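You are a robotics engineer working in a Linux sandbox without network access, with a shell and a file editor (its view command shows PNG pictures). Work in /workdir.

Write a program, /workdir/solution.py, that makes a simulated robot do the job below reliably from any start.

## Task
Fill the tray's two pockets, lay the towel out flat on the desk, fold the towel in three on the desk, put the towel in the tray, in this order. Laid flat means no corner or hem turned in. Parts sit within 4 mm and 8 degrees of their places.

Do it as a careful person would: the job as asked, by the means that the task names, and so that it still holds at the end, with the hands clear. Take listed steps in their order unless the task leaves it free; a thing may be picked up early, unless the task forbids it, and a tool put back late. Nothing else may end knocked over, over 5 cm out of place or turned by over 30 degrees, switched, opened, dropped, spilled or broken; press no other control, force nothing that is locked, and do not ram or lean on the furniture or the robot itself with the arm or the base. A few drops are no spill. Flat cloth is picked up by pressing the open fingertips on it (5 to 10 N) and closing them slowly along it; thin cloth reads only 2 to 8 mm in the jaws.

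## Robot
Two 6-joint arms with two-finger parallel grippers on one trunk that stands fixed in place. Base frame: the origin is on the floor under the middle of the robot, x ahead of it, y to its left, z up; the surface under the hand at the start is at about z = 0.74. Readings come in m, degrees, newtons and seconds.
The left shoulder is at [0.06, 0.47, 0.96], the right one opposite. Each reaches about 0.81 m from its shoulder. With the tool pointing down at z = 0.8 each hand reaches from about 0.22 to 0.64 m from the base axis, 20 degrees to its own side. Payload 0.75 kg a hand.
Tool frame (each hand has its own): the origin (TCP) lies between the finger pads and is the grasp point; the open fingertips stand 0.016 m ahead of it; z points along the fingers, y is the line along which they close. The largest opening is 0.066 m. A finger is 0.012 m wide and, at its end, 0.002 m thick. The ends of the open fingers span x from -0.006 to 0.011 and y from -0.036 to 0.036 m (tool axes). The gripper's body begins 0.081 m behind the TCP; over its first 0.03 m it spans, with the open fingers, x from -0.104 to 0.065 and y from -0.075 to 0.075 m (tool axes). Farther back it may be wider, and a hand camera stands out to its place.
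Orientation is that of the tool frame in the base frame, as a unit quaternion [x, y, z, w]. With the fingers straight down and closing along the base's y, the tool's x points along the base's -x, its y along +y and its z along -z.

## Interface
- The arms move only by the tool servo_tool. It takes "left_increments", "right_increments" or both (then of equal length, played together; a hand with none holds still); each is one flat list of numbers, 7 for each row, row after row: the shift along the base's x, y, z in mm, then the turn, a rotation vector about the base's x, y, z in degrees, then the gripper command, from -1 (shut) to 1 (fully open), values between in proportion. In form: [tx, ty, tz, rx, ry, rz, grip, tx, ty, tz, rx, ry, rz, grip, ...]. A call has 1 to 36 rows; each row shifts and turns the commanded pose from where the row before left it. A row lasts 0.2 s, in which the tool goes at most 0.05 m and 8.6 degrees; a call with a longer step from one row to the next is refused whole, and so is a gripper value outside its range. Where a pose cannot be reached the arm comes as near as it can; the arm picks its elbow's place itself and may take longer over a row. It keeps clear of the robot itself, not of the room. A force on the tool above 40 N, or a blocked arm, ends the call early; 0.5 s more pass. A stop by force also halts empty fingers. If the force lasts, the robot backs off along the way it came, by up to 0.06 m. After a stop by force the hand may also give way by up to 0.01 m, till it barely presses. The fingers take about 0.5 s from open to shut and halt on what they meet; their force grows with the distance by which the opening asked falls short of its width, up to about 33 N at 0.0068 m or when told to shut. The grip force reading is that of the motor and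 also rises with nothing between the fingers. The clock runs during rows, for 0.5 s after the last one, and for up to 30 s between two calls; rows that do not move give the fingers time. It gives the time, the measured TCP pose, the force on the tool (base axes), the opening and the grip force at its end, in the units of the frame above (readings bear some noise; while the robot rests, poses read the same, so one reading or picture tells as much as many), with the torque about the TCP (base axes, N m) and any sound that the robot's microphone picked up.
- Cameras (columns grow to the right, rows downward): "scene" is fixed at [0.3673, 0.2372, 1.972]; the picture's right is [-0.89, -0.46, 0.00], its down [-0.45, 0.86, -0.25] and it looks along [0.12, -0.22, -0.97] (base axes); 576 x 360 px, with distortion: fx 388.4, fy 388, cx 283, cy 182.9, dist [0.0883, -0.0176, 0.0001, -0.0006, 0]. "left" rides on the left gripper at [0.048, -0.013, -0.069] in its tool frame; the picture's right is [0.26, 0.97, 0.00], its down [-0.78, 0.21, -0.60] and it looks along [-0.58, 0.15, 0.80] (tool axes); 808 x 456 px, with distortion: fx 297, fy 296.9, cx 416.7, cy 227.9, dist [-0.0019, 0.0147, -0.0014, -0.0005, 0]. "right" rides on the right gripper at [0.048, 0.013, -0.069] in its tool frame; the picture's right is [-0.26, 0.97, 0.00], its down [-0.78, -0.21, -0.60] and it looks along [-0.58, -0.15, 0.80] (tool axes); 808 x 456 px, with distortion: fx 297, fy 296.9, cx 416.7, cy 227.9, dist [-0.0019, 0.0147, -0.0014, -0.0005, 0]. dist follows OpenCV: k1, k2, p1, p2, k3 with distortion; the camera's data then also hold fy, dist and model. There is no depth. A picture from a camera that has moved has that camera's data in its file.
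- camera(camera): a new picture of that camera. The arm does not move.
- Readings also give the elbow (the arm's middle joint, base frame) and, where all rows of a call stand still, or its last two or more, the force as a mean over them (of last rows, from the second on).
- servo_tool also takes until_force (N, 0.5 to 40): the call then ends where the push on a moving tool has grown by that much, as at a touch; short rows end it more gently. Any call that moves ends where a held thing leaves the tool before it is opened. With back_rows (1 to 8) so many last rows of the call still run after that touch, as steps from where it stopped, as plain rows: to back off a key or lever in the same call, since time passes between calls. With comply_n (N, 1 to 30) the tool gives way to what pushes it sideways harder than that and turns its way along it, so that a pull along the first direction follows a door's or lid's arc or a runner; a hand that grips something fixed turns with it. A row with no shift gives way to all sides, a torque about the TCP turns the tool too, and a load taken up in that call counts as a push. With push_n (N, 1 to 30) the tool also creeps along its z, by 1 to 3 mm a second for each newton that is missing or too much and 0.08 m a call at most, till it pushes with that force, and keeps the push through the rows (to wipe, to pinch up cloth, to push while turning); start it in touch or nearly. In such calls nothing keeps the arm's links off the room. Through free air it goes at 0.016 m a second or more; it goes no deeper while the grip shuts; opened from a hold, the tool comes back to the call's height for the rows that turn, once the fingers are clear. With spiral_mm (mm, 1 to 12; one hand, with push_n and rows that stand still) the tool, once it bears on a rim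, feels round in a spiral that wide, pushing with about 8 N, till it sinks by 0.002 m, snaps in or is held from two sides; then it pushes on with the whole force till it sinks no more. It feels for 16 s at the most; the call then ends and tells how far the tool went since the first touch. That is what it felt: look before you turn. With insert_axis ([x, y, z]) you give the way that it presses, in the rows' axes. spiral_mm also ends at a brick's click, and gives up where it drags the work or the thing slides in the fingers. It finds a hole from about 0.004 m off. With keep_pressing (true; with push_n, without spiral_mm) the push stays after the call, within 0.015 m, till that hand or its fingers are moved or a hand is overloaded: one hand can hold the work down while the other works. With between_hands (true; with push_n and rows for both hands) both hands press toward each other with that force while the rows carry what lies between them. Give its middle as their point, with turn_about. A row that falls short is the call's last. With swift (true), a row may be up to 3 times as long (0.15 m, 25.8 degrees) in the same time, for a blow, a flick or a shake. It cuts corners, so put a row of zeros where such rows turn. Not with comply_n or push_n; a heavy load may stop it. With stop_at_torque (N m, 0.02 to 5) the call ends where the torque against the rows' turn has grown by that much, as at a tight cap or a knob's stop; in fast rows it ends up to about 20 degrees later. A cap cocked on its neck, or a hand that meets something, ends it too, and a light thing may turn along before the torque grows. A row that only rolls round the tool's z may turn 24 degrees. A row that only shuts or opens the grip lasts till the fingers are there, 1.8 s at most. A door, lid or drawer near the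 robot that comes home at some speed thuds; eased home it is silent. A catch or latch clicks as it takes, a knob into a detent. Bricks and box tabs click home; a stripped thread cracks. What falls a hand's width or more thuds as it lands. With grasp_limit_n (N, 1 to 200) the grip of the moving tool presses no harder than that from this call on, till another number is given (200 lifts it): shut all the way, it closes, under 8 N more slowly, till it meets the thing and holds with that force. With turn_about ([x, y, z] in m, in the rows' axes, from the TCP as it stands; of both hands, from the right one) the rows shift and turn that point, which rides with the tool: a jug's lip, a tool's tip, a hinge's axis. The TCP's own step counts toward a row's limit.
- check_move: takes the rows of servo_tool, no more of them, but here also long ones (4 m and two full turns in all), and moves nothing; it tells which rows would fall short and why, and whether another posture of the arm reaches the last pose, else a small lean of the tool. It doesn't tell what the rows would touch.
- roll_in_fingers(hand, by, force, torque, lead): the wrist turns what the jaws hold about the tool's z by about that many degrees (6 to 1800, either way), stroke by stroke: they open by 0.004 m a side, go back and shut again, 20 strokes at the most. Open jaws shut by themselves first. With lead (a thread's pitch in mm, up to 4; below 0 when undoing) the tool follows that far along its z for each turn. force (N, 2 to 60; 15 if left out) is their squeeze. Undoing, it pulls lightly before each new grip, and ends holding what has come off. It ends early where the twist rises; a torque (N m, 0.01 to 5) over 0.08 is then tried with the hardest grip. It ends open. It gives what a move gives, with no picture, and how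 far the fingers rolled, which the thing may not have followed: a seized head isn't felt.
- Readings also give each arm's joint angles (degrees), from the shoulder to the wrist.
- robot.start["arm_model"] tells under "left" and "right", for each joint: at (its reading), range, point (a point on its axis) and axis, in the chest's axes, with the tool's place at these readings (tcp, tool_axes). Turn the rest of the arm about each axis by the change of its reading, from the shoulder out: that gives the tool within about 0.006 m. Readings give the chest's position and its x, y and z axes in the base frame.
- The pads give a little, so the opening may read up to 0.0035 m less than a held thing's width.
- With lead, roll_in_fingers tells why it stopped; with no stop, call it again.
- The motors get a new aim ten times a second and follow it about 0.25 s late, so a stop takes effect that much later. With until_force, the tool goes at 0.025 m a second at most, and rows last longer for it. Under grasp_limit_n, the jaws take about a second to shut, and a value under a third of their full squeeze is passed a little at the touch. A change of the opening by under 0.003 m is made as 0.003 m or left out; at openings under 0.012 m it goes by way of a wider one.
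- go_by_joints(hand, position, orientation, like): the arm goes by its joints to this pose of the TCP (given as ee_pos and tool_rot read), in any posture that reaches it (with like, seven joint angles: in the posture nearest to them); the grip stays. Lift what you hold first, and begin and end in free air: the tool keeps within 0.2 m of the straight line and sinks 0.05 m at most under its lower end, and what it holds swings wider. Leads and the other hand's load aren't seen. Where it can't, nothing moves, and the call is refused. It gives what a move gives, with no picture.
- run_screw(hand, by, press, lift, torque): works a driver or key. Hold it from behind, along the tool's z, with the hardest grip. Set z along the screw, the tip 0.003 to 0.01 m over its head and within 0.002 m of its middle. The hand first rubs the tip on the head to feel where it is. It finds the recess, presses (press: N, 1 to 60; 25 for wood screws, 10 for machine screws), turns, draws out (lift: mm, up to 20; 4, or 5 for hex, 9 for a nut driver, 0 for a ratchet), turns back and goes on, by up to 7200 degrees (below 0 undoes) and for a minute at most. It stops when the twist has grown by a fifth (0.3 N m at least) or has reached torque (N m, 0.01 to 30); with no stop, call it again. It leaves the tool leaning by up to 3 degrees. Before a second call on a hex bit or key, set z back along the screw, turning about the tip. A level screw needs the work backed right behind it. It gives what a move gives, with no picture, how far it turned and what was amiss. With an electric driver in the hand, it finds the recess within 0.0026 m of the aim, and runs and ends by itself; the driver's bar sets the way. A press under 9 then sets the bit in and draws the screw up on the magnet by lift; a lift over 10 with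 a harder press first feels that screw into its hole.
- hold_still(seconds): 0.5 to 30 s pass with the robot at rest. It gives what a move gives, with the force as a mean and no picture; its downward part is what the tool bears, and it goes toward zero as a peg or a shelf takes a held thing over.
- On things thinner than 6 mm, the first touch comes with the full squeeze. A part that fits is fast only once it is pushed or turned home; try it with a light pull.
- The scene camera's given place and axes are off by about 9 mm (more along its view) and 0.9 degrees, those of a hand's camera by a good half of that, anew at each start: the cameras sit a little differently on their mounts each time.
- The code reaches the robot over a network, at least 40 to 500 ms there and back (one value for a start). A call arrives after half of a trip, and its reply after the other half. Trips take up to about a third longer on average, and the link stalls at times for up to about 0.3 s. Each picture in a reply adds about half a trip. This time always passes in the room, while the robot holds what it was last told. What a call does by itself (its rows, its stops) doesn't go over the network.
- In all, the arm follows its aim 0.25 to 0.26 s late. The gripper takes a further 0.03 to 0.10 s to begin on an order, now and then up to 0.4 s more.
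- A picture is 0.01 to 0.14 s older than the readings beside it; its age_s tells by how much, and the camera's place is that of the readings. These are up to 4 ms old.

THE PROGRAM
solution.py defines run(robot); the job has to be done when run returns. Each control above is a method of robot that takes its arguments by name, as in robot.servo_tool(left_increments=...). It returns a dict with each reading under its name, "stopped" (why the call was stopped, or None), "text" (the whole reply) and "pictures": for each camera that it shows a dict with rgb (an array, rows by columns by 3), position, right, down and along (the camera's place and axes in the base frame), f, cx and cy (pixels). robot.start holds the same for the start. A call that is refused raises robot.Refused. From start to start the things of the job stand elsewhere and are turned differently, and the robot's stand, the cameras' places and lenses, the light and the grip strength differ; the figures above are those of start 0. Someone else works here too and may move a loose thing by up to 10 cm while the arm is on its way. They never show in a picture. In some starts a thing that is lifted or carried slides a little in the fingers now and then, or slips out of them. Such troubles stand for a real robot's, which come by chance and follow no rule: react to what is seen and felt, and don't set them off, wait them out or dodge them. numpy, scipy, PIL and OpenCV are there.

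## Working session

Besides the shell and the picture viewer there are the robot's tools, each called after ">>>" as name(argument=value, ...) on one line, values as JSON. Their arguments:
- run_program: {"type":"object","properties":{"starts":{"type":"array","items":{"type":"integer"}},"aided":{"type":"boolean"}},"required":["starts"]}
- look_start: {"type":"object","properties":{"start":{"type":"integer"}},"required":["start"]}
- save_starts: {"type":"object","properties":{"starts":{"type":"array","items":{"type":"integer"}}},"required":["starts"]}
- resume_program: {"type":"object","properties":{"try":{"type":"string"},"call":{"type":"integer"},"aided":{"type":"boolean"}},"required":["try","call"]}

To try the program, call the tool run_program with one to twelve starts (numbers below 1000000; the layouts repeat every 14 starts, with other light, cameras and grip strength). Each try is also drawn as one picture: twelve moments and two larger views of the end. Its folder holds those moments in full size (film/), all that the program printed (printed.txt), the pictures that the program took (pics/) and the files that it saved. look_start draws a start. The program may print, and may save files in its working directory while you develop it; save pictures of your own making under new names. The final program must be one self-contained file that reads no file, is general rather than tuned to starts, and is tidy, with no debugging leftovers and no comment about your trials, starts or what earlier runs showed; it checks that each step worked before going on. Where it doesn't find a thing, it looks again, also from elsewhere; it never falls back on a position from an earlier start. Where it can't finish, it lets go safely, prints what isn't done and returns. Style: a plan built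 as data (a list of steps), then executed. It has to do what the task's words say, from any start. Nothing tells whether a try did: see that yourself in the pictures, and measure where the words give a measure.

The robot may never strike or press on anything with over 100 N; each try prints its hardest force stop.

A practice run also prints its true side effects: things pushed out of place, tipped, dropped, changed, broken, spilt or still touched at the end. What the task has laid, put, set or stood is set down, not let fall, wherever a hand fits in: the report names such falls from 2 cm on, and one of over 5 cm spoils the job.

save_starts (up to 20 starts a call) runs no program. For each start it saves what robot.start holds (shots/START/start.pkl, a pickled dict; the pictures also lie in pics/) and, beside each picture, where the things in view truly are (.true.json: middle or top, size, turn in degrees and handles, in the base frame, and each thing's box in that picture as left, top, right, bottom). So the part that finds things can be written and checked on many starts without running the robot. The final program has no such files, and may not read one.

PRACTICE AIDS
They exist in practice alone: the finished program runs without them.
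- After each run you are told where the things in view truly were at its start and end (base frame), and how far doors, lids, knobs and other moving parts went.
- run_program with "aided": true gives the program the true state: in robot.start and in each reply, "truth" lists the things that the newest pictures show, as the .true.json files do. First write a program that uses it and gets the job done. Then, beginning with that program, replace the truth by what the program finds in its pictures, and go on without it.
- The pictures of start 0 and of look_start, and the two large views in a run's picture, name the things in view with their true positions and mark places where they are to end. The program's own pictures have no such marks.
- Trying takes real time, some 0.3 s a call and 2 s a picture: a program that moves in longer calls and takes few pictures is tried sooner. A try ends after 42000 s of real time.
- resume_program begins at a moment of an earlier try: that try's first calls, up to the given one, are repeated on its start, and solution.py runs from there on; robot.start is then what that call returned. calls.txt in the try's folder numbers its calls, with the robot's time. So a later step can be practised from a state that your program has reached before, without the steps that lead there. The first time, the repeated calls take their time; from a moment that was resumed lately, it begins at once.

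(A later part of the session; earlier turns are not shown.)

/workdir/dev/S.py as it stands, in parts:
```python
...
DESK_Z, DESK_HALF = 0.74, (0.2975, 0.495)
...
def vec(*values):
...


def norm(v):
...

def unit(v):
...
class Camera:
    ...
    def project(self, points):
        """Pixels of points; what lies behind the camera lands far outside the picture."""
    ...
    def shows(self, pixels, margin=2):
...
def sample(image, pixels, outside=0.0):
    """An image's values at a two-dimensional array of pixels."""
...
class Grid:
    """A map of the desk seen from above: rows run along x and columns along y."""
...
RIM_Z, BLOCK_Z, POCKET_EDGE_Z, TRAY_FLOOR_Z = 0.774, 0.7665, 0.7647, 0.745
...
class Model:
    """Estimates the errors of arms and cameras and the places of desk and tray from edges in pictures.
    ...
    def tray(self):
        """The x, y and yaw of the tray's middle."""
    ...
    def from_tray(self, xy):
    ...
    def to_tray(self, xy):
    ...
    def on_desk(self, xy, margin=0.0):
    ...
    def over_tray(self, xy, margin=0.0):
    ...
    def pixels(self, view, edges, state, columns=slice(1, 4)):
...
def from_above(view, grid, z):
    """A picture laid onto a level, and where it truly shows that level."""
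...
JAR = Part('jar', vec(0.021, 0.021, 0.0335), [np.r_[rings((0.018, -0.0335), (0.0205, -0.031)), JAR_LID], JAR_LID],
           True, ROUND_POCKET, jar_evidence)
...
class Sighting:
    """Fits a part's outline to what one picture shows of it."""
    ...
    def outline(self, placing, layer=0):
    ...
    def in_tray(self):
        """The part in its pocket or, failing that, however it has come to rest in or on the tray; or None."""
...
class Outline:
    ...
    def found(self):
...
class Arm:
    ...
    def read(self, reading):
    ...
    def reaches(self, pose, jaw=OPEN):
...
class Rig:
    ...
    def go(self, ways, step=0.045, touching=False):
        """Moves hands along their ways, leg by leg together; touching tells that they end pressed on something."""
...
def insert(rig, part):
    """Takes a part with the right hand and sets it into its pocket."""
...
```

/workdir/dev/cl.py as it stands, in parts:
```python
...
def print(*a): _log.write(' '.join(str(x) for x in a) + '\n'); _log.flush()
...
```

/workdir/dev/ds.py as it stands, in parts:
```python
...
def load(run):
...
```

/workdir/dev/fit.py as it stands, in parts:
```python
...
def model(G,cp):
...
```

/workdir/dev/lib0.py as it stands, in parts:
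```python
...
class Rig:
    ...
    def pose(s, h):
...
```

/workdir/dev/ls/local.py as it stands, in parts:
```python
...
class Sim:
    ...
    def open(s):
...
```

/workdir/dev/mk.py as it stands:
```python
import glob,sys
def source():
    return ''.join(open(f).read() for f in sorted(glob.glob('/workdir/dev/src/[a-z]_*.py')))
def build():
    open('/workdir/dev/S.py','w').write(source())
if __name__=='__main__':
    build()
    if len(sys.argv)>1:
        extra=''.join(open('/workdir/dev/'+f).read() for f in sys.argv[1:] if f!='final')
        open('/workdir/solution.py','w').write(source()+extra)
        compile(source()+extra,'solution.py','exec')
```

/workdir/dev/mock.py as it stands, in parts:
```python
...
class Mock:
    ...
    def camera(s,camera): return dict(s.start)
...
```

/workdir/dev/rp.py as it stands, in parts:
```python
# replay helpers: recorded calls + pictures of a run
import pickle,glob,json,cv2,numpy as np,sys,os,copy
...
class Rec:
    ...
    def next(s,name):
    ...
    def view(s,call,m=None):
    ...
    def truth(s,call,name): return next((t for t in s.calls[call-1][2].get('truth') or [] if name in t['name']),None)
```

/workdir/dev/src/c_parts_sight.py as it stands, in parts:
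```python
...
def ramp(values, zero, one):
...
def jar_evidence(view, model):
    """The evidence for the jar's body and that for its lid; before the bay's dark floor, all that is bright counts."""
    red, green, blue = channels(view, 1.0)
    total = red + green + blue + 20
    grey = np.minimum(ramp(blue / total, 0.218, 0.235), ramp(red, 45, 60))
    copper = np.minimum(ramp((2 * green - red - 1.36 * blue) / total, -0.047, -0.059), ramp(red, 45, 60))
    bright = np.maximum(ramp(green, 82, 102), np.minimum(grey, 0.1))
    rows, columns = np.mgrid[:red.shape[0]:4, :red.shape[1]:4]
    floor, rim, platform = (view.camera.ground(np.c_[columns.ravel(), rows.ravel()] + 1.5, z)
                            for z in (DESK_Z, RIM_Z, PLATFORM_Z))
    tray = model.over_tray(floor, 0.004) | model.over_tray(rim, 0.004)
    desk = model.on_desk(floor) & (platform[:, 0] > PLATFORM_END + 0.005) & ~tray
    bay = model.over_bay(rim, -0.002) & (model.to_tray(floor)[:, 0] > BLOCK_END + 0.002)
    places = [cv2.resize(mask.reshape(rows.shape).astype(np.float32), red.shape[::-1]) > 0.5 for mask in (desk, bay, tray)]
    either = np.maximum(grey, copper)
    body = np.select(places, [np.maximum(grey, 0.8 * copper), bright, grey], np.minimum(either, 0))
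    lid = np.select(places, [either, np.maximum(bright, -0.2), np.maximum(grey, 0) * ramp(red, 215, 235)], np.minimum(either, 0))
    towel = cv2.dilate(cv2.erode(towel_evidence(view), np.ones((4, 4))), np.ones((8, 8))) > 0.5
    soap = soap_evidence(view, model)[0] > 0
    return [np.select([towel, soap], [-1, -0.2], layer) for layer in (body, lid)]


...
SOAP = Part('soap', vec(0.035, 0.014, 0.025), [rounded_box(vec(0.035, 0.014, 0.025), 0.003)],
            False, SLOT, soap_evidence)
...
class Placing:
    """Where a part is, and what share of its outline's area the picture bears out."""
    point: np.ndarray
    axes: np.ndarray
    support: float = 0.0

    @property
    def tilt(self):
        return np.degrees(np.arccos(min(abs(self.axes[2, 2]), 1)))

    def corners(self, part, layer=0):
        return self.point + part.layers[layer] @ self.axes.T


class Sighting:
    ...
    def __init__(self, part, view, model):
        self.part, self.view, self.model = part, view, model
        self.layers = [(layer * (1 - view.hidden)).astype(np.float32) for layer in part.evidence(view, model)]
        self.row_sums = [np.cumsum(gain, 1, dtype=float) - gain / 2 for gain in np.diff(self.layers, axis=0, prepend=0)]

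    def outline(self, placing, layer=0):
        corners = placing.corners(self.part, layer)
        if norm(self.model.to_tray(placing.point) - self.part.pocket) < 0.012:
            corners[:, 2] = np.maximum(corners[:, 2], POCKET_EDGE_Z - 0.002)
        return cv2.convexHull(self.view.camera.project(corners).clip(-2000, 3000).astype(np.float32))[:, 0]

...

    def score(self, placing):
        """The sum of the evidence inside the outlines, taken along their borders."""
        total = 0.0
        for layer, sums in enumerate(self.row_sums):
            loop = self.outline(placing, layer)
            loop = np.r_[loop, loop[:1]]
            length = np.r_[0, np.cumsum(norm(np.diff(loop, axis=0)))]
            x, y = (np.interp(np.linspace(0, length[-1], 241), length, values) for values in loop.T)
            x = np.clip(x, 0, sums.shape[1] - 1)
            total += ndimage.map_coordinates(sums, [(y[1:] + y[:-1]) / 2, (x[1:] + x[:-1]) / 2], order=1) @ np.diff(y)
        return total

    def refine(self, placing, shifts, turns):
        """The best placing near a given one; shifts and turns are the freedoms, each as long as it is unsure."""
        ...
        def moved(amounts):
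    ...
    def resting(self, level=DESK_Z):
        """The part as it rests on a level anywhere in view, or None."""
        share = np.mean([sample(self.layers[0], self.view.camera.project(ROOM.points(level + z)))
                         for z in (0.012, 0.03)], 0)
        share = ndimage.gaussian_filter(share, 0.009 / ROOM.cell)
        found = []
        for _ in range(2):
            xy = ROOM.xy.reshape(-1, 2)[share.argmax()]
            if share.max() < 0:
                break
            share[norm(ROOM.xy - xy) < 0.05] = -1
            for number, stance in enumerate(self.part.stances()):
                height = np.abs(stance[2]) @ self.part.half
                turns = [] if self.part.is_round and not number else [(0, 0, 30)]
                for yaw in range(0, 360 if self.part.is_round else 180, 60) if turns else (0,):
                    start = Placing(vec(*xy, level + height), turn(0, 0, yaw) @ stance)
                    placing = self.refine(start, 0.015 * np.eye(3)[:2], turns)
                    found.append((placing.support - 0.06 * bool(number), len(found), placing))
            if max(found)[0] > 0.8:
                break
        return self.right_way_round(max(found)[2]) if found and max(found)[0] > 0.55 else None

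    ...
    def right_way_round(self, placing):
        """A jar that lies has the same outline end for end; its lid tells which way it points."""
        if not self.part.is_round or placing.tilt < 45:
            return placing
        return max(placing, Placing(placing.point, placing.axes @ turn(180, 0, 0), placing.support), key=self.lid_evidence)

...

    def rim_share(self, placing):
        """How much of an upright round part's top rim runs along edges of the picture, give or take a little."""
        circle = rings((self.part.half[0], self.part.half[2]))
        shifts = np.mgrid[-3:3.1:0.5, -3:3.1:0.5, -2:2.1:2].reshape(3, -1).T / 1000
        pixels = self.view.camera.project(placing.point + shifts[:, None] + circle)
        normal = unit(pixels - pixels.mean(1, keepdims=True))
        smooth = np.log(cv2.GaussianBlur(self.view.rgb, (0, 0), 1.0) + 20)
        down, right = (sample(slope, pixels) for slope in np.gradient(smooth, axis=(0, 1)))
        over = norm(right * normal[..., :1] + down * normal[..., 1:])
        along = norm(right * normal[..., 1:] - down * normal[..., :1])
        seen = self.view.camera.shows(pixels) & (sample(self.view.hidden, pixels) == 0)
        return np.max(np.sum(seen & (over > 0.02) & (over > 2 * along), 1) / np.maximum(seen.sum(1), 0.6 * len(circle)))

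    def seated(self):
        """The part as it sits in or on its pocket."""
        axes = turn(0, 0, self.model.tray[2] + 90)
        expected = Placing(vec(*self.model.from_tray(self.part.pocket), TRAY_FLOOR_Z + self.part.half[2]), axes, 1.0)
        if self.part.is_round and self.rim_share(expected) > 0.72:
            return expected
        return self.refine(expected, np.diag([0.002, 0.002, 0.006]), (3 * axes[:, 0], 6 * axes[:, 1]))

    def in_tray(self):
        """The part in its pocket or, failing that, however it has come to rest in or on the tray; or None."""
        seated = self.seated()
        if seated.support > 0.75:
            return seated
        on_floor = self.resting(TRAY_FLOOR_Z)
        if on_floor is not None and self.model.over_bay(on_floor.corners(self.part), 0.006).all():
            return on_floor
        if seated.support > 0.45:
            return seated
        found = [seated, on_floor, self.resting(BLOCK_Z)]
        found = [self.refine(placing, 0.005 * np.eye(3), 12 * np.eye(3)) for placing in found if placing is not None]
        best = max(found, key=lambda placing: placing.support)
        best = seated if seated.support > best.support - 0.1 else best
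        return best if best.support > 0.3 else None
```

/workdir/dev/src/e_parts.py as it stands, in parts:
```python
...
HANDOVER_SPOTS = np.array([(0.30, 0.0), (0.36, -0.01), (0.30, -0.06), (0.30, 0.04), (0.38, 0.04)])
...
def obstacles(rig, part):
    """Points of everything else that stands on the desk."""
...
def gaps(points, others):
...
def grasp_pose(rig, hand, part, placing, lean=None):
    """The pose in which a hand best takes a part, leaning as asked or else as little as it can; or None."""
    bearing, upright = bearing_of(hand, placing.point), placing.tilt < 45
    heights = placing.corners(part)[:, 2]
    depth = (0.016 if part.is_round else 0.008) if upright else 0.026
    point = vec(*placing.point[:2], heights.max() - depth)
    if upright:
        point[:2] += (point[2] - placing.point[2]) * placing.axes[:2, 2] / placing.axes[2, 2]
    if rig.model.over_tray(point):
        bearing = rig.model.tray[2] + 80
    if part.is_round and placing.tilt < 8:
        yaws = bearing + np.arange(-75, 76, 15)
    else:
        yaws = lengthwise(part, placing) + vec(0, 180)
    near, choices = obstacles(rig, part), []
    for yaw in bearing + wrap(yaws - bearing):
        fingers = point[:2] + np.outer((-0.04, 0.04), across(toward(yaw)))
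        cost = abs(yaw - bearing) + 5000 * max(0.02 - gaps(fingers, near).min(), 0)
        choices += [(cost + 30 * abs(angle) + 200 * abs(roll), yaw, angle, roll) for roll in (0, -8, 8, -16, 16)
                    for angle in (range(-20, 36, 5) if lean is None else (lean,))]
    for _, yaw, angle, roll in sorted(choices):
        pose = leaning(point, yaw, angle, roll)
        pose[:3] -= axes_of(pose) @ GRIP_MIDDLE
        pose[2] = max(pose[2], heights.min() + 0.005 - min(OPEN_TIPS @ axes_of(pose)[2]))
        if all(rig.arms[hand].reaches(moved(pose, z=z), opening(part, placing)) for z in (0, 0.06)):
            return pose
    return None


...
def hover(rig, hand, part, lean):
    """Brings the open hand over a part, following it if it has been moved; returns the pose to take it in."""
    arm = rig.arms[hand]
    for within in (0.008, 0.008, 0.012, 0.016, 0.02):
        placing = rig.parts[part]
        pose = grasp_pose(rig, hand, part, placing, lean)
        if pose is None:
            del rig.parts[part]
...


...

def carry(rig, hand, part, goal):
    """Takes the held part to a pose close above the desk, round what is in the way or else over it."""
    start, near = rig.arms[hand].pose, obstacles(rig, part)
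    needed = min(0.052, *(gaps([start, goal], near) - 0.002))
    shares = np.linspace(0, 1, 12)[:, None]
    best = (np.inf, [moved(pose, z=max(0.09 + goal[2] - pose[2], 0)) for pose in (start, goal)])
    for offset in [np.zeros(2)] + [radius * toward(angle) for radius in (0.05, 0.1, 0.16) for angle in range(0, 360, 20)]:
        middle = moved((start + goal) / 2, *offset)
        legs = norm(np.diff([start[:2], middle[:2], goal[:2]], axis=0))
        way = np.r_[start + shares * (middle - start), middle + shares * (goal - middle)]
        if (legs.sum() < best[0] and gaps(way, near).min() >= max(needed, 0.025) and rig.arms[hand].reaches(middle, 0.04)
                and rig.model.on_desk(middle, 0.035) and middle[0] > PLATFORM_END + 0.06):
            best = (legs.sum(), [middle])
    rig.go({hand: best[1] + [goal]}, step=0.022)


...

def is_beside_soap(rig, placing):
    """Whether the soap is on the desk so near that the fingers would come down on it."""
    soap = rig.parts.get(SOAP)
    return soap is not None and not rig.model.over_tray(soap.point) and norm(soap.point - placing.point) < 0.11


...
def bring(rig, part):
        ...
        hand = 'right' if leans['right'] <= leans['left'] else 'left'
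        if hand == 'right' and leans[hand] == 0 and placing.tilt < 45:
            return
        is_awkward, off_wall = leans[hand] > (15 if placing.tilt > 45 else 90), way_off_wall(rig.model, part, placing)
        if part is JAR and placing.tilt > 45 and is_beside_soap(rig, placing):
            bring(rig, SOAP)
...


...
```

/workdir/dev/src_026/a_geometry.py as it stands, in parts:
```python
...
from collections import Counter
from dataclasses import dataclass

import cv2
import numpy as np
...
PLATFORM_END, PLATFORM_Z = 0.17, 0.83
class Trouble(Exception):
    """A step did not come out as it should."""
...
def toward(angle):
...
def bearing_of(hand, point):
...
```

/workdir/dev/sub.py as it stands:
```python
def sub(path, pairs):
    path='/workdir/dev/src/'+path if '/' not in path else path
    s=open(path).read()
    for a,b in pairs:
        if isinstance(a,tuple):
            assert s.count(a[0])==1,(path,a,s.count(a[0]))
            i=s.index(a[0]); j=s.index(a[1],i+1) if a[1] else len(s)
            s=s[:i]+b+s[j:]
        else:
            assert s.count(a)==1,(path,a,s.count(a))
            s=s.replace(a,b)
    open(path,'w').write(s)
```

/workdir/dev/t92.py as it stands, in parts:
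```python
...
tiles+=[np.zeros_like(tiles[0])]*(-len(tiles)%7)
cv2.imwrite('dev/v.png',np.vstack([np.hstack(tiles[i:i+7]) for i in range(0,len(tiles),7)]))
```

```bash
cd /workdir && cat > dev/t95.py <<'EOF'
import sys; sys.path.insert(0,'dev')
from rp import *
tiles=[]
G=Grid((0.12,-0.15),(0.62,0.55),0.0015)
for s in map(int,sys.argv[1:]):
    st=pickle.load(open('shots/%d/start.pkl'%s,'rb')); m=Model(st); v=m.view('scene',st['pictures']['scene'])
    im=np.clip(from_above(v,G,DESK_Z+0.01)[0],0,255).astype(np.uint8)[::-1,::-1,::-1].copy()
    for x in np.arange(0.2,0.61,0.1): i=im.shape[0]-int((x-0.12)/0.0015); cv2.line(im,(0,i),(8,i),(255,255,255)); cv2.putText(im,'%.1f'%x,(10,i+4),0,0.4,(255,255,255))
    cv2.putText(im,str(s),(200,20),0,0.6,(255,255,255),2); tiles.append(im)
cv2.imwrite('dev/v.png',np.vstack([np.hstack(tiles[i:i+3]) for i in range(0,len(tiles),3)]))
EOF
python3 dev/t95.py 7 8 12 3 6 1
```

```text
(no output)
```

View /workdir/dev/v.png

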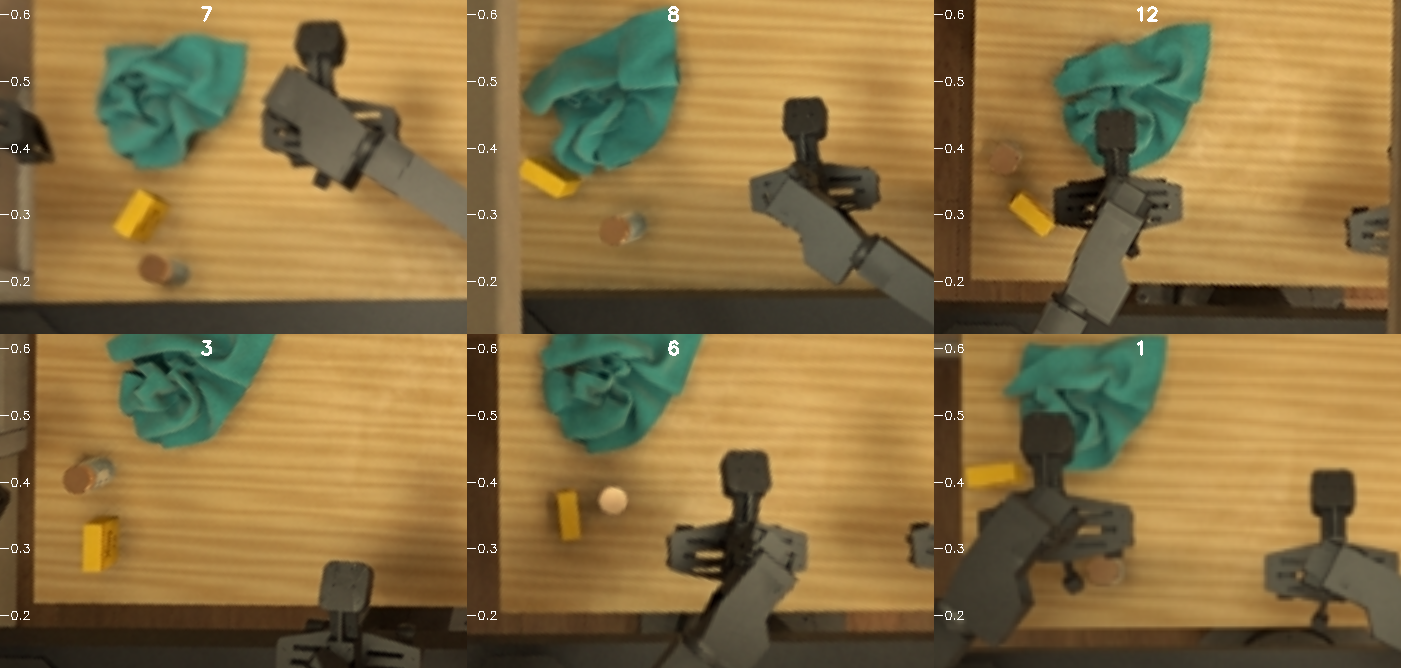

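```bash
cd /workdir && cat > dev/t96.py <<'EOF'
import sys; sys.path.insert(0,'dev')
from t90 import *
a=[];b=[]
for item in sys.argv[1:]:
    run,c=item.split(':'); R=Rec(run); c=next(v['call'] for v in R.views if v['name']=='right' and v['call']>=int(c)-1)
    m,v=R.view(c); s=Sighting(JAR,v,m); q=s.in_tray()
    im=np.clip(v.rgb[...,::-1],0,255).astype(np.uint8).copy()
    ev=np.dstack([np.clip(128+127*s.layers[0],0,255)]*2+[np.clip(128+127*s.layers[1],0,255)]).astype(np.uint8)
    if q is not None:
        print(item,q.point,q.tilt,q.support)
        for i in (im,ev): cv2.polylines(i,[np.round(s.outline(q)).astype(np.int32)],True,(0,255,0),1)
    a.append(im[:,130:690]); b.append(ev[:,130:690])
cv2.imwrite('dev/v.png',np.vstack([np.hstack(a),np.hstack(b)]))
EOF
python3 dev/t96.py 030_start141:52 030_start152:34 030_start152:43
```

```text
030_start141:52 [ 0.337 -0.343  0.778] 0.0 0.786551766996727
030_start152:34 [ 0.364 -0.328  0.778] 0.0 0.6535771920387305
030_start152:43 [ 0.291 -0.284  0.783] 10.612395810731542 0.6086480710403526
```

View /workdir/dev/v.png

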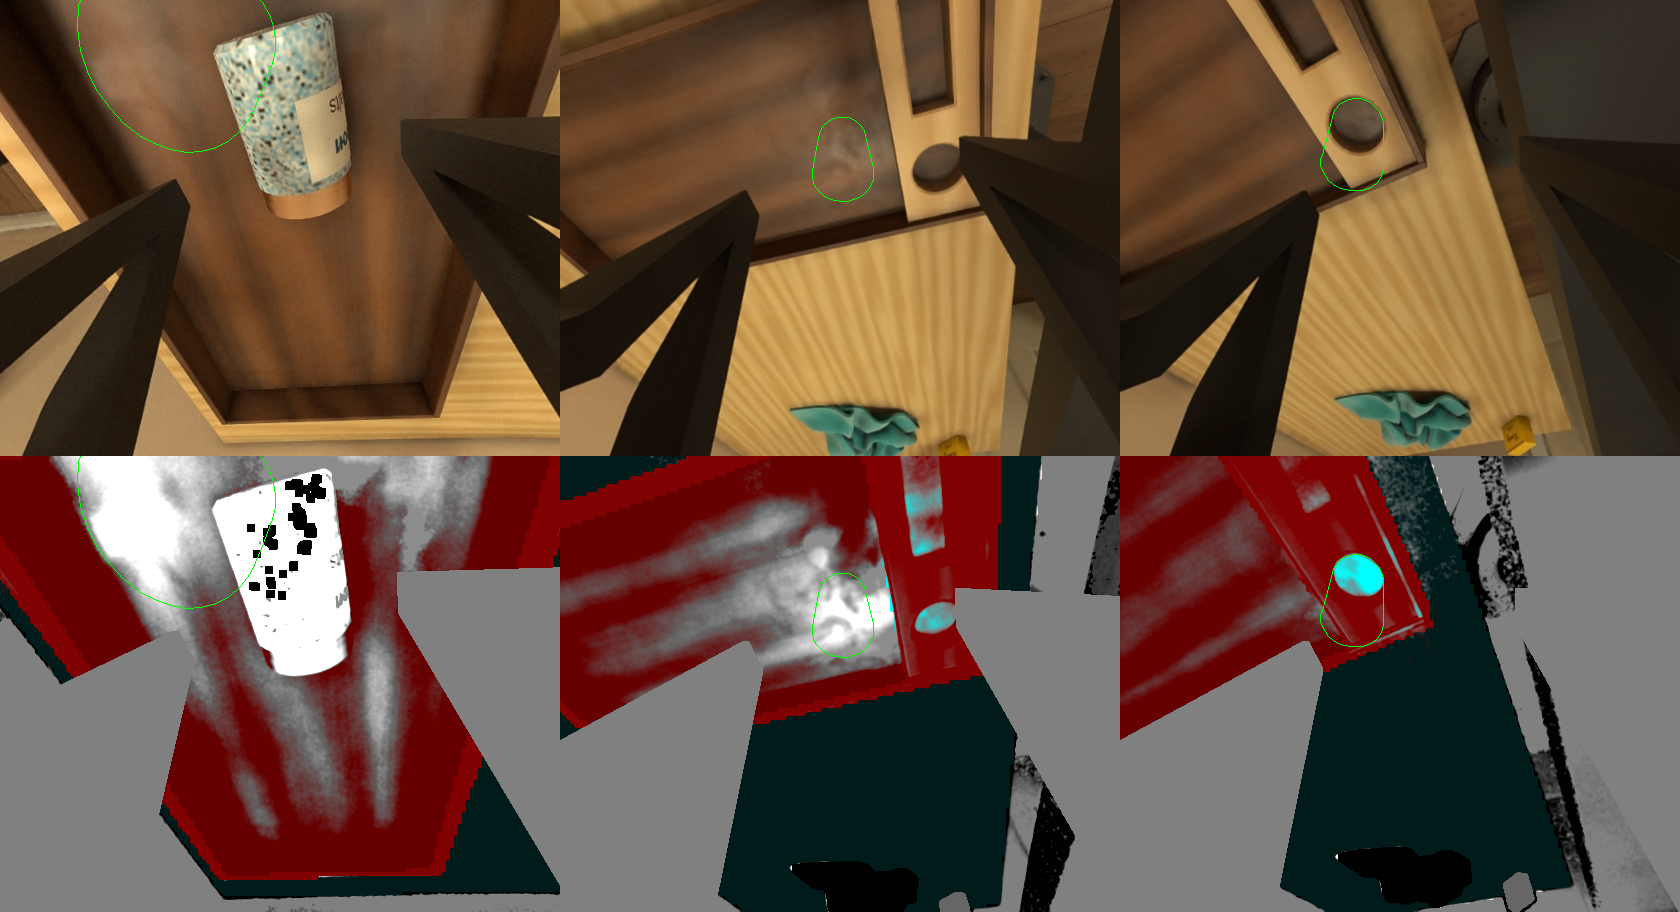

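```bash
cd /workdir && nproc && python3 - <<'EOF'
import sys; sys.path.insert(0,'dev')
from sub import sub
sub('c_parts_sight.py',[("""    bright = np.maximum(ramp(green, 82, 102), np.minimum(grey, 0.1))
""",""),
("""    either = np.maximum(grey, copper)
""","""    either, dark = np.maximum(grey, copper), np.median(np.r_[green[places[1] & (view.hidden == 0)], 55.0])
    bright = np.maximum(ramp(green - dark, 28, 48), np.minimum(grey, 0.1))
"""),
("""                    found.append((placing.support - 0.06 * bool(number), len(found), placing))
""","""                    if level != DESK_Z:
                        placing.support *= min(self.outline_share(placing) / 0.8, 1)
                    found.append((placing.support - 0.06 * bool(number), len(found), placing))
"""),
("""    def outline(self, placing, layer=0):
""","""        self.slopes = np.gradient(np.log(cv2.GaussianBlur(view.rgb, (0, 0), 1.0) + 20), axis=(1, 0))

    def outline(self, placing, layer=0):
"""),
("""    def score(self, placing):
        \"\"\"The sum of the evidence inside the outlines, taken along their borders.\"\"\"
        total = 0.0
        for layer, sums in enumerate(self.row_sums):
            loop = self.outline(placing, layer)
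            loop = np.r_[loop, loop[:1]]
            length = np.r_[0, np.cumsum(norm(np.diff(loop, axis=0)))]
            x, y = (np.interp(np.linspace(0, length[-1], 241), length, values) for values in loop.T)
""","""    def border(self, placing, layer=0):
        \"\"\"Evenly spaced pixels once round an outline.\"\"\"
        loop = self.outline(placing, layer)
        loop = np.r_[loop, loop[:1]]
        length = np.r_[0, np.cumsum(norm(np.diff(loop, axis=0)))]
        return np.transpose([np.interp(np.linspace(0, length[-1], 241), length, values) for values in loop.T])

    def score(self, placing):
        \"\"\"The sum of the evidence inside the outlines, taken along their borders.\"\"\"
        total = 0.0
        for layer, sums in enumerate(self.row_sums):
            x, y = self.border(placing, layer).T
"""),
("""    def rim_share(self, placing):
""","""    def on_edges(self, loops):
        \"\"\"For each pixel of some closed lines, whether it is seen and whether an edge of the picture runs along there.\"\"\"
        tangent = unit(np.roll(loops, 1, axis=1) - np.roll(loops, -1, axis=1))
        right, down = (sample(slope, loops) for slope in self.slopes)
        over = norm(right * tangent[..., 1:] - down * tangent[..., :1])
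        along = norm(right * tangent[..., :1] + down * tangent[..., 1:])
        seen = self.view.camera.shows(loops) & (sample(self.view.hidden, loops) == 0)
        return seen, seen & (over > 0.02) & (over > 2 * along)

    def outline_share(self, placing):
        \"\"\"How much of an outline has a sharp edge of the picture close by, as the sheen of the tray's floor has not.\"\"\"
        loop = self.border(placing)
        seen, edged = self.on_edges(loop + np.linspace(-0.08, 0.08, 9)[:, None, None] * (loop - loop.mean(0)))
        return edged.any(0).sum() / max(seen.any(0).sum(), 0.6 * len(loop))

    def rim_share(self, placing):
"""),
("""        pixels = self.view.camera.project(placing.point + shifts[:, None] + circle)
        normal = unit(pixels - pixels.mean(1, keepdims=True))
        smooth = np.log(cv2.GaussianBlur(self.view.rgb, (0, 0), 1.0) + 20)
        down, right = (sample(slope, pixels) for slope in np.gradient(smooth, axis=(0, 1)))
        over = norm(right * normal[..., :1] + down * normal[..., 1:])
        along = norm(right * normal[..., 1:] - down * normal[..., :1])
        seen = self.view.camera.shows(pixels) & (sample(self.view.hidden, pixels) == 0)
        return np.max(np.sum(seen & (over > 0.02) & (over > 2 * along), 1) / np.maximum(seen.sum(1), 0.6 * len(circle)))
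""","""        seen, edged = self.on_edges(self.view.camera.project(placing.point + shifts[:, None] + circle))
        return np.max(edged.sum(1) / np.maximum(seen.sum(1), 0.6 * len(circle)))
""")])
s=open('dev/src/c_parts_sight.py').read().replace("axis=0, prepend=0)]\n\n        self.slopes","axis=0, prepend=0)]\n        self.slopes"); open('dev/src/c_parts_sight.py','w').write(s)
EOF
cat > dev/t97.py <<'EOF'
import os; os.environ['OMP_NUM_THREADS']='1'; os.environ['OPENBLAS_NUM_THREADS']='1'
import sys; sys.path.insert(0,'dev')
from t90 import *
from multiprocessing import Pool
cv2.setNumThreads(1)
class FR: pass
def work(run):
    R=Rec(run); out=[]; last={}
    for vv in R.views:
        c=vv['call']
        for p in (JAR,SOAP):
            for k in range(c,0,-1):
                t=R.calls[k-1][2]!='refused' and R.truth(k,p.name)
                if t: last[p]=t; break
        if vv['name']!='right' or vv['stack'][-1] in ('survey','regard_grip'): continue
        m,v=R.view(c)
        if not m.over_tray(v.camera.place,0.07): continue
        for p in (JAR,SOAP):
            if p not in last: continue
            t=last[p]; s=Sighting(p,v,m); q=s.in_tray(); off=0
            T=np.array(t['centre']); off=np.r_[m.tray[:2]-(R.truth(c,'gift tray') or {'centre':m.tray})['centre'][:2],0]
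            inside=m.over_tray(T) and T[2]>0.7; vis=inside and v.camera.shows(v.camera.project(T),15)
            err=None if q is None else 1000*norm(q.point-T-off)
            seat=inside and norm(m.to_tray(T+off)-p.pocket)<0.004 and t['tilt']<5
            out.append((run,c,vv['stack'][-1],p.name,'seat' if seat else 'in' if vis else 'edge' if inside else 'out',err,q and q.tilt,t['tilt'],q and q.support,q and s.outline_share(q),s.rim_share(Placing(vec(*m.from_tray(JAR.pocket),0.7785),np.eye(3)))))
    return out
if __name__=='__main__':
    runs=[os.path.basename(d) for r in sys.argv[1:] for d in sorted(glob.glob('runs/%s*'%r))]
    res=sum(Pool(4).map(work,runs,1),[]); pickle.dump(res,open('dev/t97.pkl','wb'))
    from collections import Counter
    n=Counter()
    for r in res:
        ok=(r[5] is None) if r[4]=='out' else (r[5] is None or r[5]<12) if r[4]=='edge' else (r[5] is not None and r[5]<12 and abs(r[6]-min(r[7],180-r[7]))<20)
        n[r[3],r[4],ok]+=1
        if not ok and not (r[0]=='030_start152' and r[1]>70) and not (r[0]=='030_start141' and r[1]>110): print(*[('%.2f'%x if isinstance(x,float) else x) for x in r])
    print(sorted(n.items()))
    print('outline share of good in-bay fits',np.percentile([r[9] for r in res if r[4]=='in' and r[5] is not None and r[5]<12],[0,10,50]))
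    print('rim share seated',np.percentile([r[10] for r in res if r[4]=='seat' and r[3]=='jar' and r[2]=='insert'],[0,10,50]),'not',np.percentile([r[10] for r in res if r[4]!='seat' and r[3]=='jar'],[50,90,100]))
EOF
time python3 dev/t97.py 027 028 029 030
```

```text
2
Still running in the background as job /tmp/bash_jobs.1000/561ce202f2df (pid 4369).
```

```bash
cd /workdir; cat /tmp/bash_jobs.1000/561ce202f2df/stdout | cut -c1-200; cat /tmp/bash_jobs.1000/561ce202f2df/stderr | tail; cat /tmp/bash_jobs.1000/561ce202f2df/rc; ps aux | grep t97 | head -6 | cut -c1-120
```

```text
2
027_start140 24 find soap out 10.26 0.00 0 0.88 0.89 0.76
027_start140 38 find soap out 60.70 0.01 0 0.85 0.76 0.80
028_start144 24 find soap out 20.20 0.00 0 0.83 0.84 0.68
028_start144 30 pick jar in 68.54 6.29 0 0.39 0.73 0.39
028_start144 46 pick soap out 6.25 2.49 0 0.91 1.00 0.52
028_start144 52 pick soap out 6.87 0.98 0 0.86 1.00 0.56
028_start144 56 pick soap out 14.57 0.00 0 0.83 0.83 0.57
029_start140 24 find soap out 7.99 4.26 0 0.92 0.95 0.71
030_start141 104 pick jar in 28.03 64.86 150 0.73 0.70 0.50
030_start141 106 pick jar in 5.68 54.39 150 0.78 0.86 0.47
030_start144 50 find soap out 14.45 3.88 0 0.84 0.93 0.59
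030_start144 128 pick jar seat None None 0 None None 0.00
030_start144 128 pick soap out 2.43 2.03 0 0.98 0.98 0.00
030_start152 33 find soap out 57.69 89.87 0 0.90 0.74 0.84
030_start152 39 pick jar out 1325.89 7.98 90 0.54 0.57 0.40
030_start152 39 pick soap out 5.16 3.25 0 0.95 0.92 0.60
030_start152 43 pick jar out 1325.01 10.59 90 0.61 0.61 0.30
030_start152 43 pick soap out 11.92 0.96 0 0.90 0.96 0.47
030_start152 49 pick jar out 1324.70 12.25 90 0.59 0.53 0.17
030_start152 55 pick jar out 1323.70 12.20 90 0.61 0.53 0.13
030_start152 61 pick jar out 1324.64 13.94 90 0.65 0.53 0.23
030_start152 69 pick jar out 1328.58 6.63 90 0.35 0.45 0.17
030_start153 50 find jar out 16.78 72.47 0 0.88 0.78 0.28
030_start153 50 find soap out 7.23 1.89 0 0.93 0.96 0.67
030_start153 54 pick jar out 30.56 81.43 0 0.94 0.86 0.06
030_start153 56 pick jar out 5.52 0.37 0 0.95 0.96 0.00
030_start153 58 pick jar out 1.96 0.61 0 0.98 0.99 0.00
030_start154 47 find jar out 15.58 77.06 0 0.89 0.97 0.53
030_start154 47 find soap out 7.50 0.34 0 0.83 0.83 0.71
030_start154 114 find soap in 15.24 0.00 26 0.92 0.95 0.85
030_start154 118 pick soap in 14.64 0.00 26 0.82 0.78 0.33
030_start154 120 pick soap in 14.04 0.00 26 0.84 0.85 0.33
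030_start156 48 find soap out 81.09 0.91 0 0.95 0.86 0.59
030_start156 127 find soap out 85.75 0.02 0 0.94 0.85 0.64
030_start156 131 pick jar out 2.41 1.13 0 0.98 0.98 0.00
030_start156 133 pick jar out 2.63 0.70 0 0.98 0.98 0.00
030_start157 35 find jar out 2.84 25.50 0 0.83 0.89 0.56
030_start157 35 find soap out 6.46 0.01 0 0.93 0.96 0.61
030_start159 51 find jar out 15.87 85.23 0 0.91 0.87 0.50
030_start159 51 find soap out 78.29 0.89 0 0.92 0.95 0.71
030_start159 55 pick jar out 6.17 18.54 0 0.85 0.92 0.00
030_start159 57 pick jar out 3.40 0.63 0 0.98 1.00 0.00
030_start161 48 find jar out 31.03 84.98 0 0.91 0.85 0.44
030_start161 48 find soap out 9.76 10.16 0 0.92 0.92 0.64
[(('jar', 'edge', True), 1), (('jar', 'in', np.False_), 14), (('jar', 'in', np.True_), 45), (('jar', 'out', False), 42), (('jar', 'out', True), 57), (('jar', 'seat', False), 1), (('jar', 'seat', np.Tr
outline share of good in-bay fits [0.564 0.97  0.988]
rim share seated [0.833 0.897 0.917] not [0.2   0.526 0.633]

real	9m56.717s
user	12m58.252s
sys	0m1.723s
0
agent     4407  0.0  0.0   4320  2672 ?        S    15:58   0:00 grep t97
```

```bash
cd /workdir && python3 - <<'EOF'
import sys; sys.path.insert(0,'dev')
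from sub import sub
sub('c_parts_sight.py',[("""                    if level != DESK_Z:
                        placing.support *= min(self.outline_share(placing) / 0.8, 1)
""","""                    placing = placing if level == DESK_Z else self.if_sharp(placing)
"""),
("""    def outline_share(self, placing):
        \"\"\"How much of an outline has a sharp edge of the picture close by, as the sheen of the tray's floor has not.\"\"\"
""","""    def if_sharp(self, placing):
        \"\"\"The placing, with less support the less of its outline has an edge close by: the sheen of the tray has none.\"\"\"
"""),
("""        return edged.any(0).sum() / max(seen.any(0).sum(), 0.6 * len(loop))
""","""        share = edged.any(0).sum() / max(seen.any(0).sum(), 0.6 * len(loop))
        return Placing(placing.point, placing.axes, placing.support * max(ramp(share, 0.4, 0.8), 0))
"""),
("""        return self.refine(expected, np.diag([0.002, 0.002, 0.006]), (3 * axes[:, 0], 6 * axes[:, 1]))
""","""        return self.if_sharp(self.refine(expected, np.diag([0.002, 0.002, 0.006]), (3 * axes[:, 0], 6 * axes[:, 1])))
"""),
("""        found = [seated, on_floor, self.resting(BLOCK_Z)]
        found = [self.refine(placing, 0.005 * np.eye(3), 12 * np.eye(3)) for placing in found if placing is not None]
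""","""        found = filter(None, (seated, on_floor, self.resting(BLOCK_Z)))
        found = [self.if_sharp(self.refine(placing, 0.005 * np.eye(3), 12 * np.eye(3))) for placing in found]
"""),
("return best if best.support > 0.3 else None","return best if best.support > 0.35 else None"),
("""    def corners(self, part, layer=0):
""","""    @property
    def stands(self):
        return self.tilt < 45

    def corners(self, part, layer=0):
"""),
("if not self.part.is_round or placing.tilt < 45:","if not self.part.is_round or placing.stands:")])
sub('e_parts.py',[
("""    bearing, upright = bearing_of(hand, placing.point), placing.tilt < 45
    heights = placing.corners(part)[:, 2]
    depth = (0.016 if part.is_round else 0.008) if upright else 0.026
""","""    bearing, heights = bearing_of(hand, placing.point), placing.corners(part)[:, 2]
    depth = (0.016 if part.is_round else 0.008) if placing.stands else 0.026
"""),
("""    if upright:
        point[:2]""","""    if placing.stands:
        point[:2]"""),
("""    arm = rig.arms[hand]
    for within in (0.008, 0.008, 0.012, 0.016, 0.02):
        placing = rig.parts[part]
""","""    arm, stood = rig.arms[hand], rig.parts[part].stands
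    for within in (0.008, 0.008, 0.012, 0.016, 0.02):
        placing = rig.parts[part]
        if placing.stands != stood:
            raise Trouble(f'the {part.name} is not the way up that it seemed')
"""),
('''def carry(rig, hand, part, goal):
    """Takes the held part to a pose close above the desk, round what is in the way or else over it."""
    start, near = rig.arms[hand].pose, obstacles(rig, part)
    needed = min(0.052, *(gaps([start, goal], near) - 0.002))
    shares = np.linspace(0, 1, 12)[:, None]
    best = (np.inf, [moved(pose, z=max(0.09 + goal[2] - pose[2], 0)) for pose in (start, goal)])
    for offset in [np.zeros(2)] + [radius * toward(angle) for radius in (0.05, 0.1, 0.16) for angle in range(0, 360, 20)]:
        middle = moved((start + goal) / 2, *offset)
        legs = norm(np.diff([start[:2], middle[:2], goal[:2]], axis=0))
        way = np.r_[start + shares * (middle - start), middle + shares * (goal - middle)]
        if (legs.sum() < best[0] and gaps(way, near).min() >= max(needed, 0.025) and rig.arms[hand].reaches(middle, 0.04)
                and rig.model.on_desk(middle, 0.035) and middle[0] > PLATFORM_END + 0.06):
            best = (legs.sum(), [middle])
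    rig.go({hand: best[1] + [goal]}, step=0.022)
''','''def way_round(rig, hand, part, start, goal):
    """The two bends of the shortest level way that keeps off all else, gaining room as it leaves its ends; or None."""
    near, ends = obstacles(rig, part), np.array([start[:2], goal[:2]])
    at_ends = gaps(ends, near) - 0.002

    def is_free(*poses):
        points = np.linspace(poses[0][:2], poses[-1][:2], 15)
        needed = np.min(at_ends + 0.3 * norm(points[:, None] - ends), 1)
        return np.all(gaps(points, near) >= np.minimum(needed, 0.052))

    def bends(end, share):
        offsets = [np.zeros(2)] + [radius * toward(angle) for radius in (0.04, 0.08, 0.14) for angle in range(0, 360, 20)]
        poses = [moved(start + share * (goal - start), *offset) for offset in offsets]
        return [pose for pose in poses if pose[0] > PLATFORM_END + 0.06 and rig.model.on_desk(pose, 0.035)
                and is_free(end, pose) and rig.arms[hand].reaches(pose, 0.04)]

    pairs = product(bends(start, 0.15), bends(goal, 0.55))
    pairs = sorted(pairs, key=lambda pair: norm(np.diff([start, *pair, goal], axis=0)[:, :2]).sum())
    return next((list(pair) for pair in pairs if is_free(*pair)), None)


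def carry(rig, hand, part, goal):
    """Takes the held part to a pose close above the desk, from where it cannot fall far: round things rather than over."""
    start = rig.arms[hand].pose
    if rig.model.over_tray(start):
        way, lift = None, RIM_Z - DESK_Z + 0.003
    else:
        way, lift = way_round(rig, hand, part, start, goal), 0.09
    rig.go({hand: (way or [moved(pose, z=max(lift + goal[2] - pose[2], 0)) for pose in (start, goal)]) + [goal]}, step=0.022)
'''),
('''def is_beside_soap(rig, placing):
    """Whether the soap is on the desk so near that the fingers would come down on it."""
    soap = rig.parts.get(SOAP)
    return soap is not None and not rig.model.over_tray(soap.point) and norm(soap.point - placing.point) < 0.11
''','''def soap_goes_first(rig, jar):
    """Whether the soap is still on the desk before the jar, or so near to a jar that lies as to be under the fingers."""
    soap = rig.parts.get(SOAP)
    if soap is None or rig.model.over_tray(soap.point):
        return False
    soap_way, jar_way = gaps([soap.point, jar.point], HANDOVER_SPOTS[:1])
    return soap_way < jar_way and jar.point[1] > 0 or not jar.stands and norm(soap.point - jar.point) < 0.11
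'''),
("leans[hand] == 0 and placing.tilt < 45:","leans[hand] == 0 and placing.stands:"),
("leans[hand] > (15 if placing.tilt > 45 else 90)","leans[hand] > (90 if placing.stands else 15)"),
("if part is JAR and placing.tilt > 45 and is_beside_soap(rig, placing):","if part is JAR and soap_goes_first(rig, placing):")])
sub('a_geometry.py',[("from dataclasses import dataclass\n","from dataclasses import dataclass\nfrom itertools import product\n")])
EOF
cat dev/mock2.py | head -70
```

```text
import sys,pickle,json,inspect,time; sys.path.insert(0,'/workdir/dev')
import mk,os; mk.build()
os.makedirs('/tmp/m',exist_ok=True); os.chdir('/tmp/m')
open('/tmp/m/S.py','w').write(open('/workdir/solution.py').read()); sys.path.insert(0,'/tmp/m')
import S
from S import *
from builtins import print
from scipy.spatial.transform import Rotation as Rot
np.set_printoptions(precision=3,suppress=True,linewidth=200)
def rect(x0,x1,y0=-0.138,y1=0.139): return [(x0,y0),(x1,y0),(x1,y1),(x0,y1)]
class Mock:
    class Refused(Exception): pass
    def __init__(s,n):
        s.start=pickle.load(open(f'/workdir/shots/{n}/start.pkl','rb')); s.r={k:v for k,v in s.start.items() if k!='pictures'}; s.r['stopped']=None; s.r['text']=''
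        s.P={h:(vec(*s.r[h+'_ee_pos']),quaternion_axes(s.r[h+'_tool_rot'])) for h in HANDS}; s.q={h:inverse(h,*s.P[h]) for h in HANDS}
        s.mount=Model(s.start).mount; s.n=0; s.shape=None; s.after=[]
    def where(s): return '/'.join(f.function for f in inspect.stack()[::-1] if f.filename.endswith('S.py') and f.function not in('go','play','g','call','camera','servo_tool'))
    def servo_tool(s,**kw):
        s.n+=1
        for h in HANDS:
            if h+'_increments' not in kw: continue
            rows=np.array(kw[h+'_increments']).reshape(-1,7); p,R=s.P[h]; msg={}
            for r in rows:
                assert norm(r[:3])<=50 and norm(r[3:6])<=8.6 and abs(r[6])<=1,r
                p=p+r[:3]/1000; R=turn(*r[3:6])@R; q=inverse(h,p,R); pose=pose_of(h,p,R); w=(r[6]+1)*0.033
                if rig.model.wrist_span(h,pose)>0.592: msg['reach']=pose
                if q[4]>122 or q[4]<19 or abs(q[3])>170 or abs(q[5])>170 or q[1]>71: msg['limit']=q.round()
                if np.abs(q-s.q[h]).max()>30: msg['jump']=q.round()
                if not is_clear(h,pose,w): msg['clear']=pose
                s.q[h]=q
            if msg: print(' call',s.n,s.where(),h,msg)
            s.P[h]=(p,R); s.r[h+'_ee_pos']=list(p); s.r[h+'_tool_rot']=Rot.from_matrix(R).as_quat(); s.r[h+'_gripper_width']=max(w,0.004)
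        if s.after and ('release' in s.where() or 'drop' in s.where()): s.shape=s.after.pop(0)
        s.r['time']+=len(rows)*.2+.7; return dict(s.r)
    def hold_still(s,seconds): return dict(s.r)
    def camera(s,camera):
        p=dict(s.start['pictures'][camera])
        if camera in HANDS:
            pt,R=s.P[camera]; A=R@s.mount[camera][1]; p.update(position=pt+R@s.mount[camera][0],right=A[:,0],down=A[:,1],along=A[:,2])
        c=Camera.of(p); H,W=p['rgb'].shape[:2]; v,u=np.mgrid[:H,:W]; g=c.ground(np.c_[u.ravel(),v.ravel()],0.743).reshape(H,W,3)
        shape=s.pulled if s.where().endswith('fold_near_third/look/look') else s.shape
        m=np.zeros((1000,1400),np.uint8); cv2.fillPoly(m,[np.round((np.array(shape)+(0,0.7))*1000).astype(np.int32)[:,::-1]],1)
        t=cv2.remap(m,((g[...,1]+0.7)*1000).astype(np.float32),(g[...,0]*1000).astype(np.float32),cv2.INTER_NEAREST)
        p['rgb']=np.where(t[...,None]>0,(60,150,140),(200,155,85)).astype(np.uint8); return dict(pictures={camera:p})
S.refit_tray=lambda *a: True
HANG=[0.47]
S.silhouette=lambda rig,hand: (SHEET.xy[...,0]<(HANG[0] if hand=='left' else 0.25))&(np.abs(SHEET.xy[...,1]-0.01)<0.075)
for n in map(int,sys.argv[1:]):
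    m=Mock(n); rig=Rig(Recorder(m)); rig.model.gain=dict.fromkeys(('left','right','scene'),np.float32(1)); T={t['name']:t for t in json.load(open(f'/workdir/shots/{n}/pics/000_scene.true.json'))['things']}
    d=T['desk']['top']; rig.model.assume('desk',(d[0],d[1],*DESK_HALF)); rig.model.assume('tray',(*T['gift tray']['centre'][:2],0))
    c=vec(*T['towel']['centre'][:2]); A=vec(*T['towel']['own_corners'][2][:2]); a=heading(A-c)
    m.shape=[A]+[c+0.1*toward(a+k) for k in range(50,311,20)]; rig.towel=Outline(rig.model,[rig.look('scene')]); m.pulled=rect(0.3,0.57)
    def do(f,shape=None,after=(),*a):
        if shape is not None: m.shape=shape
        m.after=list(after); t=m.r['time']; t0=time.time()
        try: f(rig,*a); print(f.__name__,'ok %.0f s, cpu %.1f'%(m.r['time']-t,time.time()-t0))
        except Trouble as e: print(f.__name__,'TROUBLE',e)
    tail=[(0.37,0.0),(0.47,0.04),(0.6,0.3),(0.5,0.35),(0.38,0.1)]
    do(take_corner,None,[tail])
    do(take_tail,tail)
    do(take_neighbour,[(0.57,0.17),(0.36,0.06),(0.42,-0.03),(0.36,-0.13),(0.56,-0.23)])
    do(spread)
    do(flatten,[(0.34,-0.14),(0.7,-0.1),(0.7,0.11),(0.34,0.137)],[rect(0.28,0.695)])
    do(fold_near_third,None,[rect(0.278,0.57)])
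    do(fold_far_third,None,[rect(0.278,0.428)])
    do(check_folds)
    t=T['gift tray']['centre']; do(stow,None,[rect(t[0]-0.1,t[0]+0.177,t[1]-0.075,t[1]+0.075)])
    HANG[0]=0.3; do(take_corner,None,[tail]); do(free_hands,None,[tail])
    for k in range(3): do(take_corner,None,[tail]); do(free_hands,None,[tail])
    HANG[0]=0.47
```

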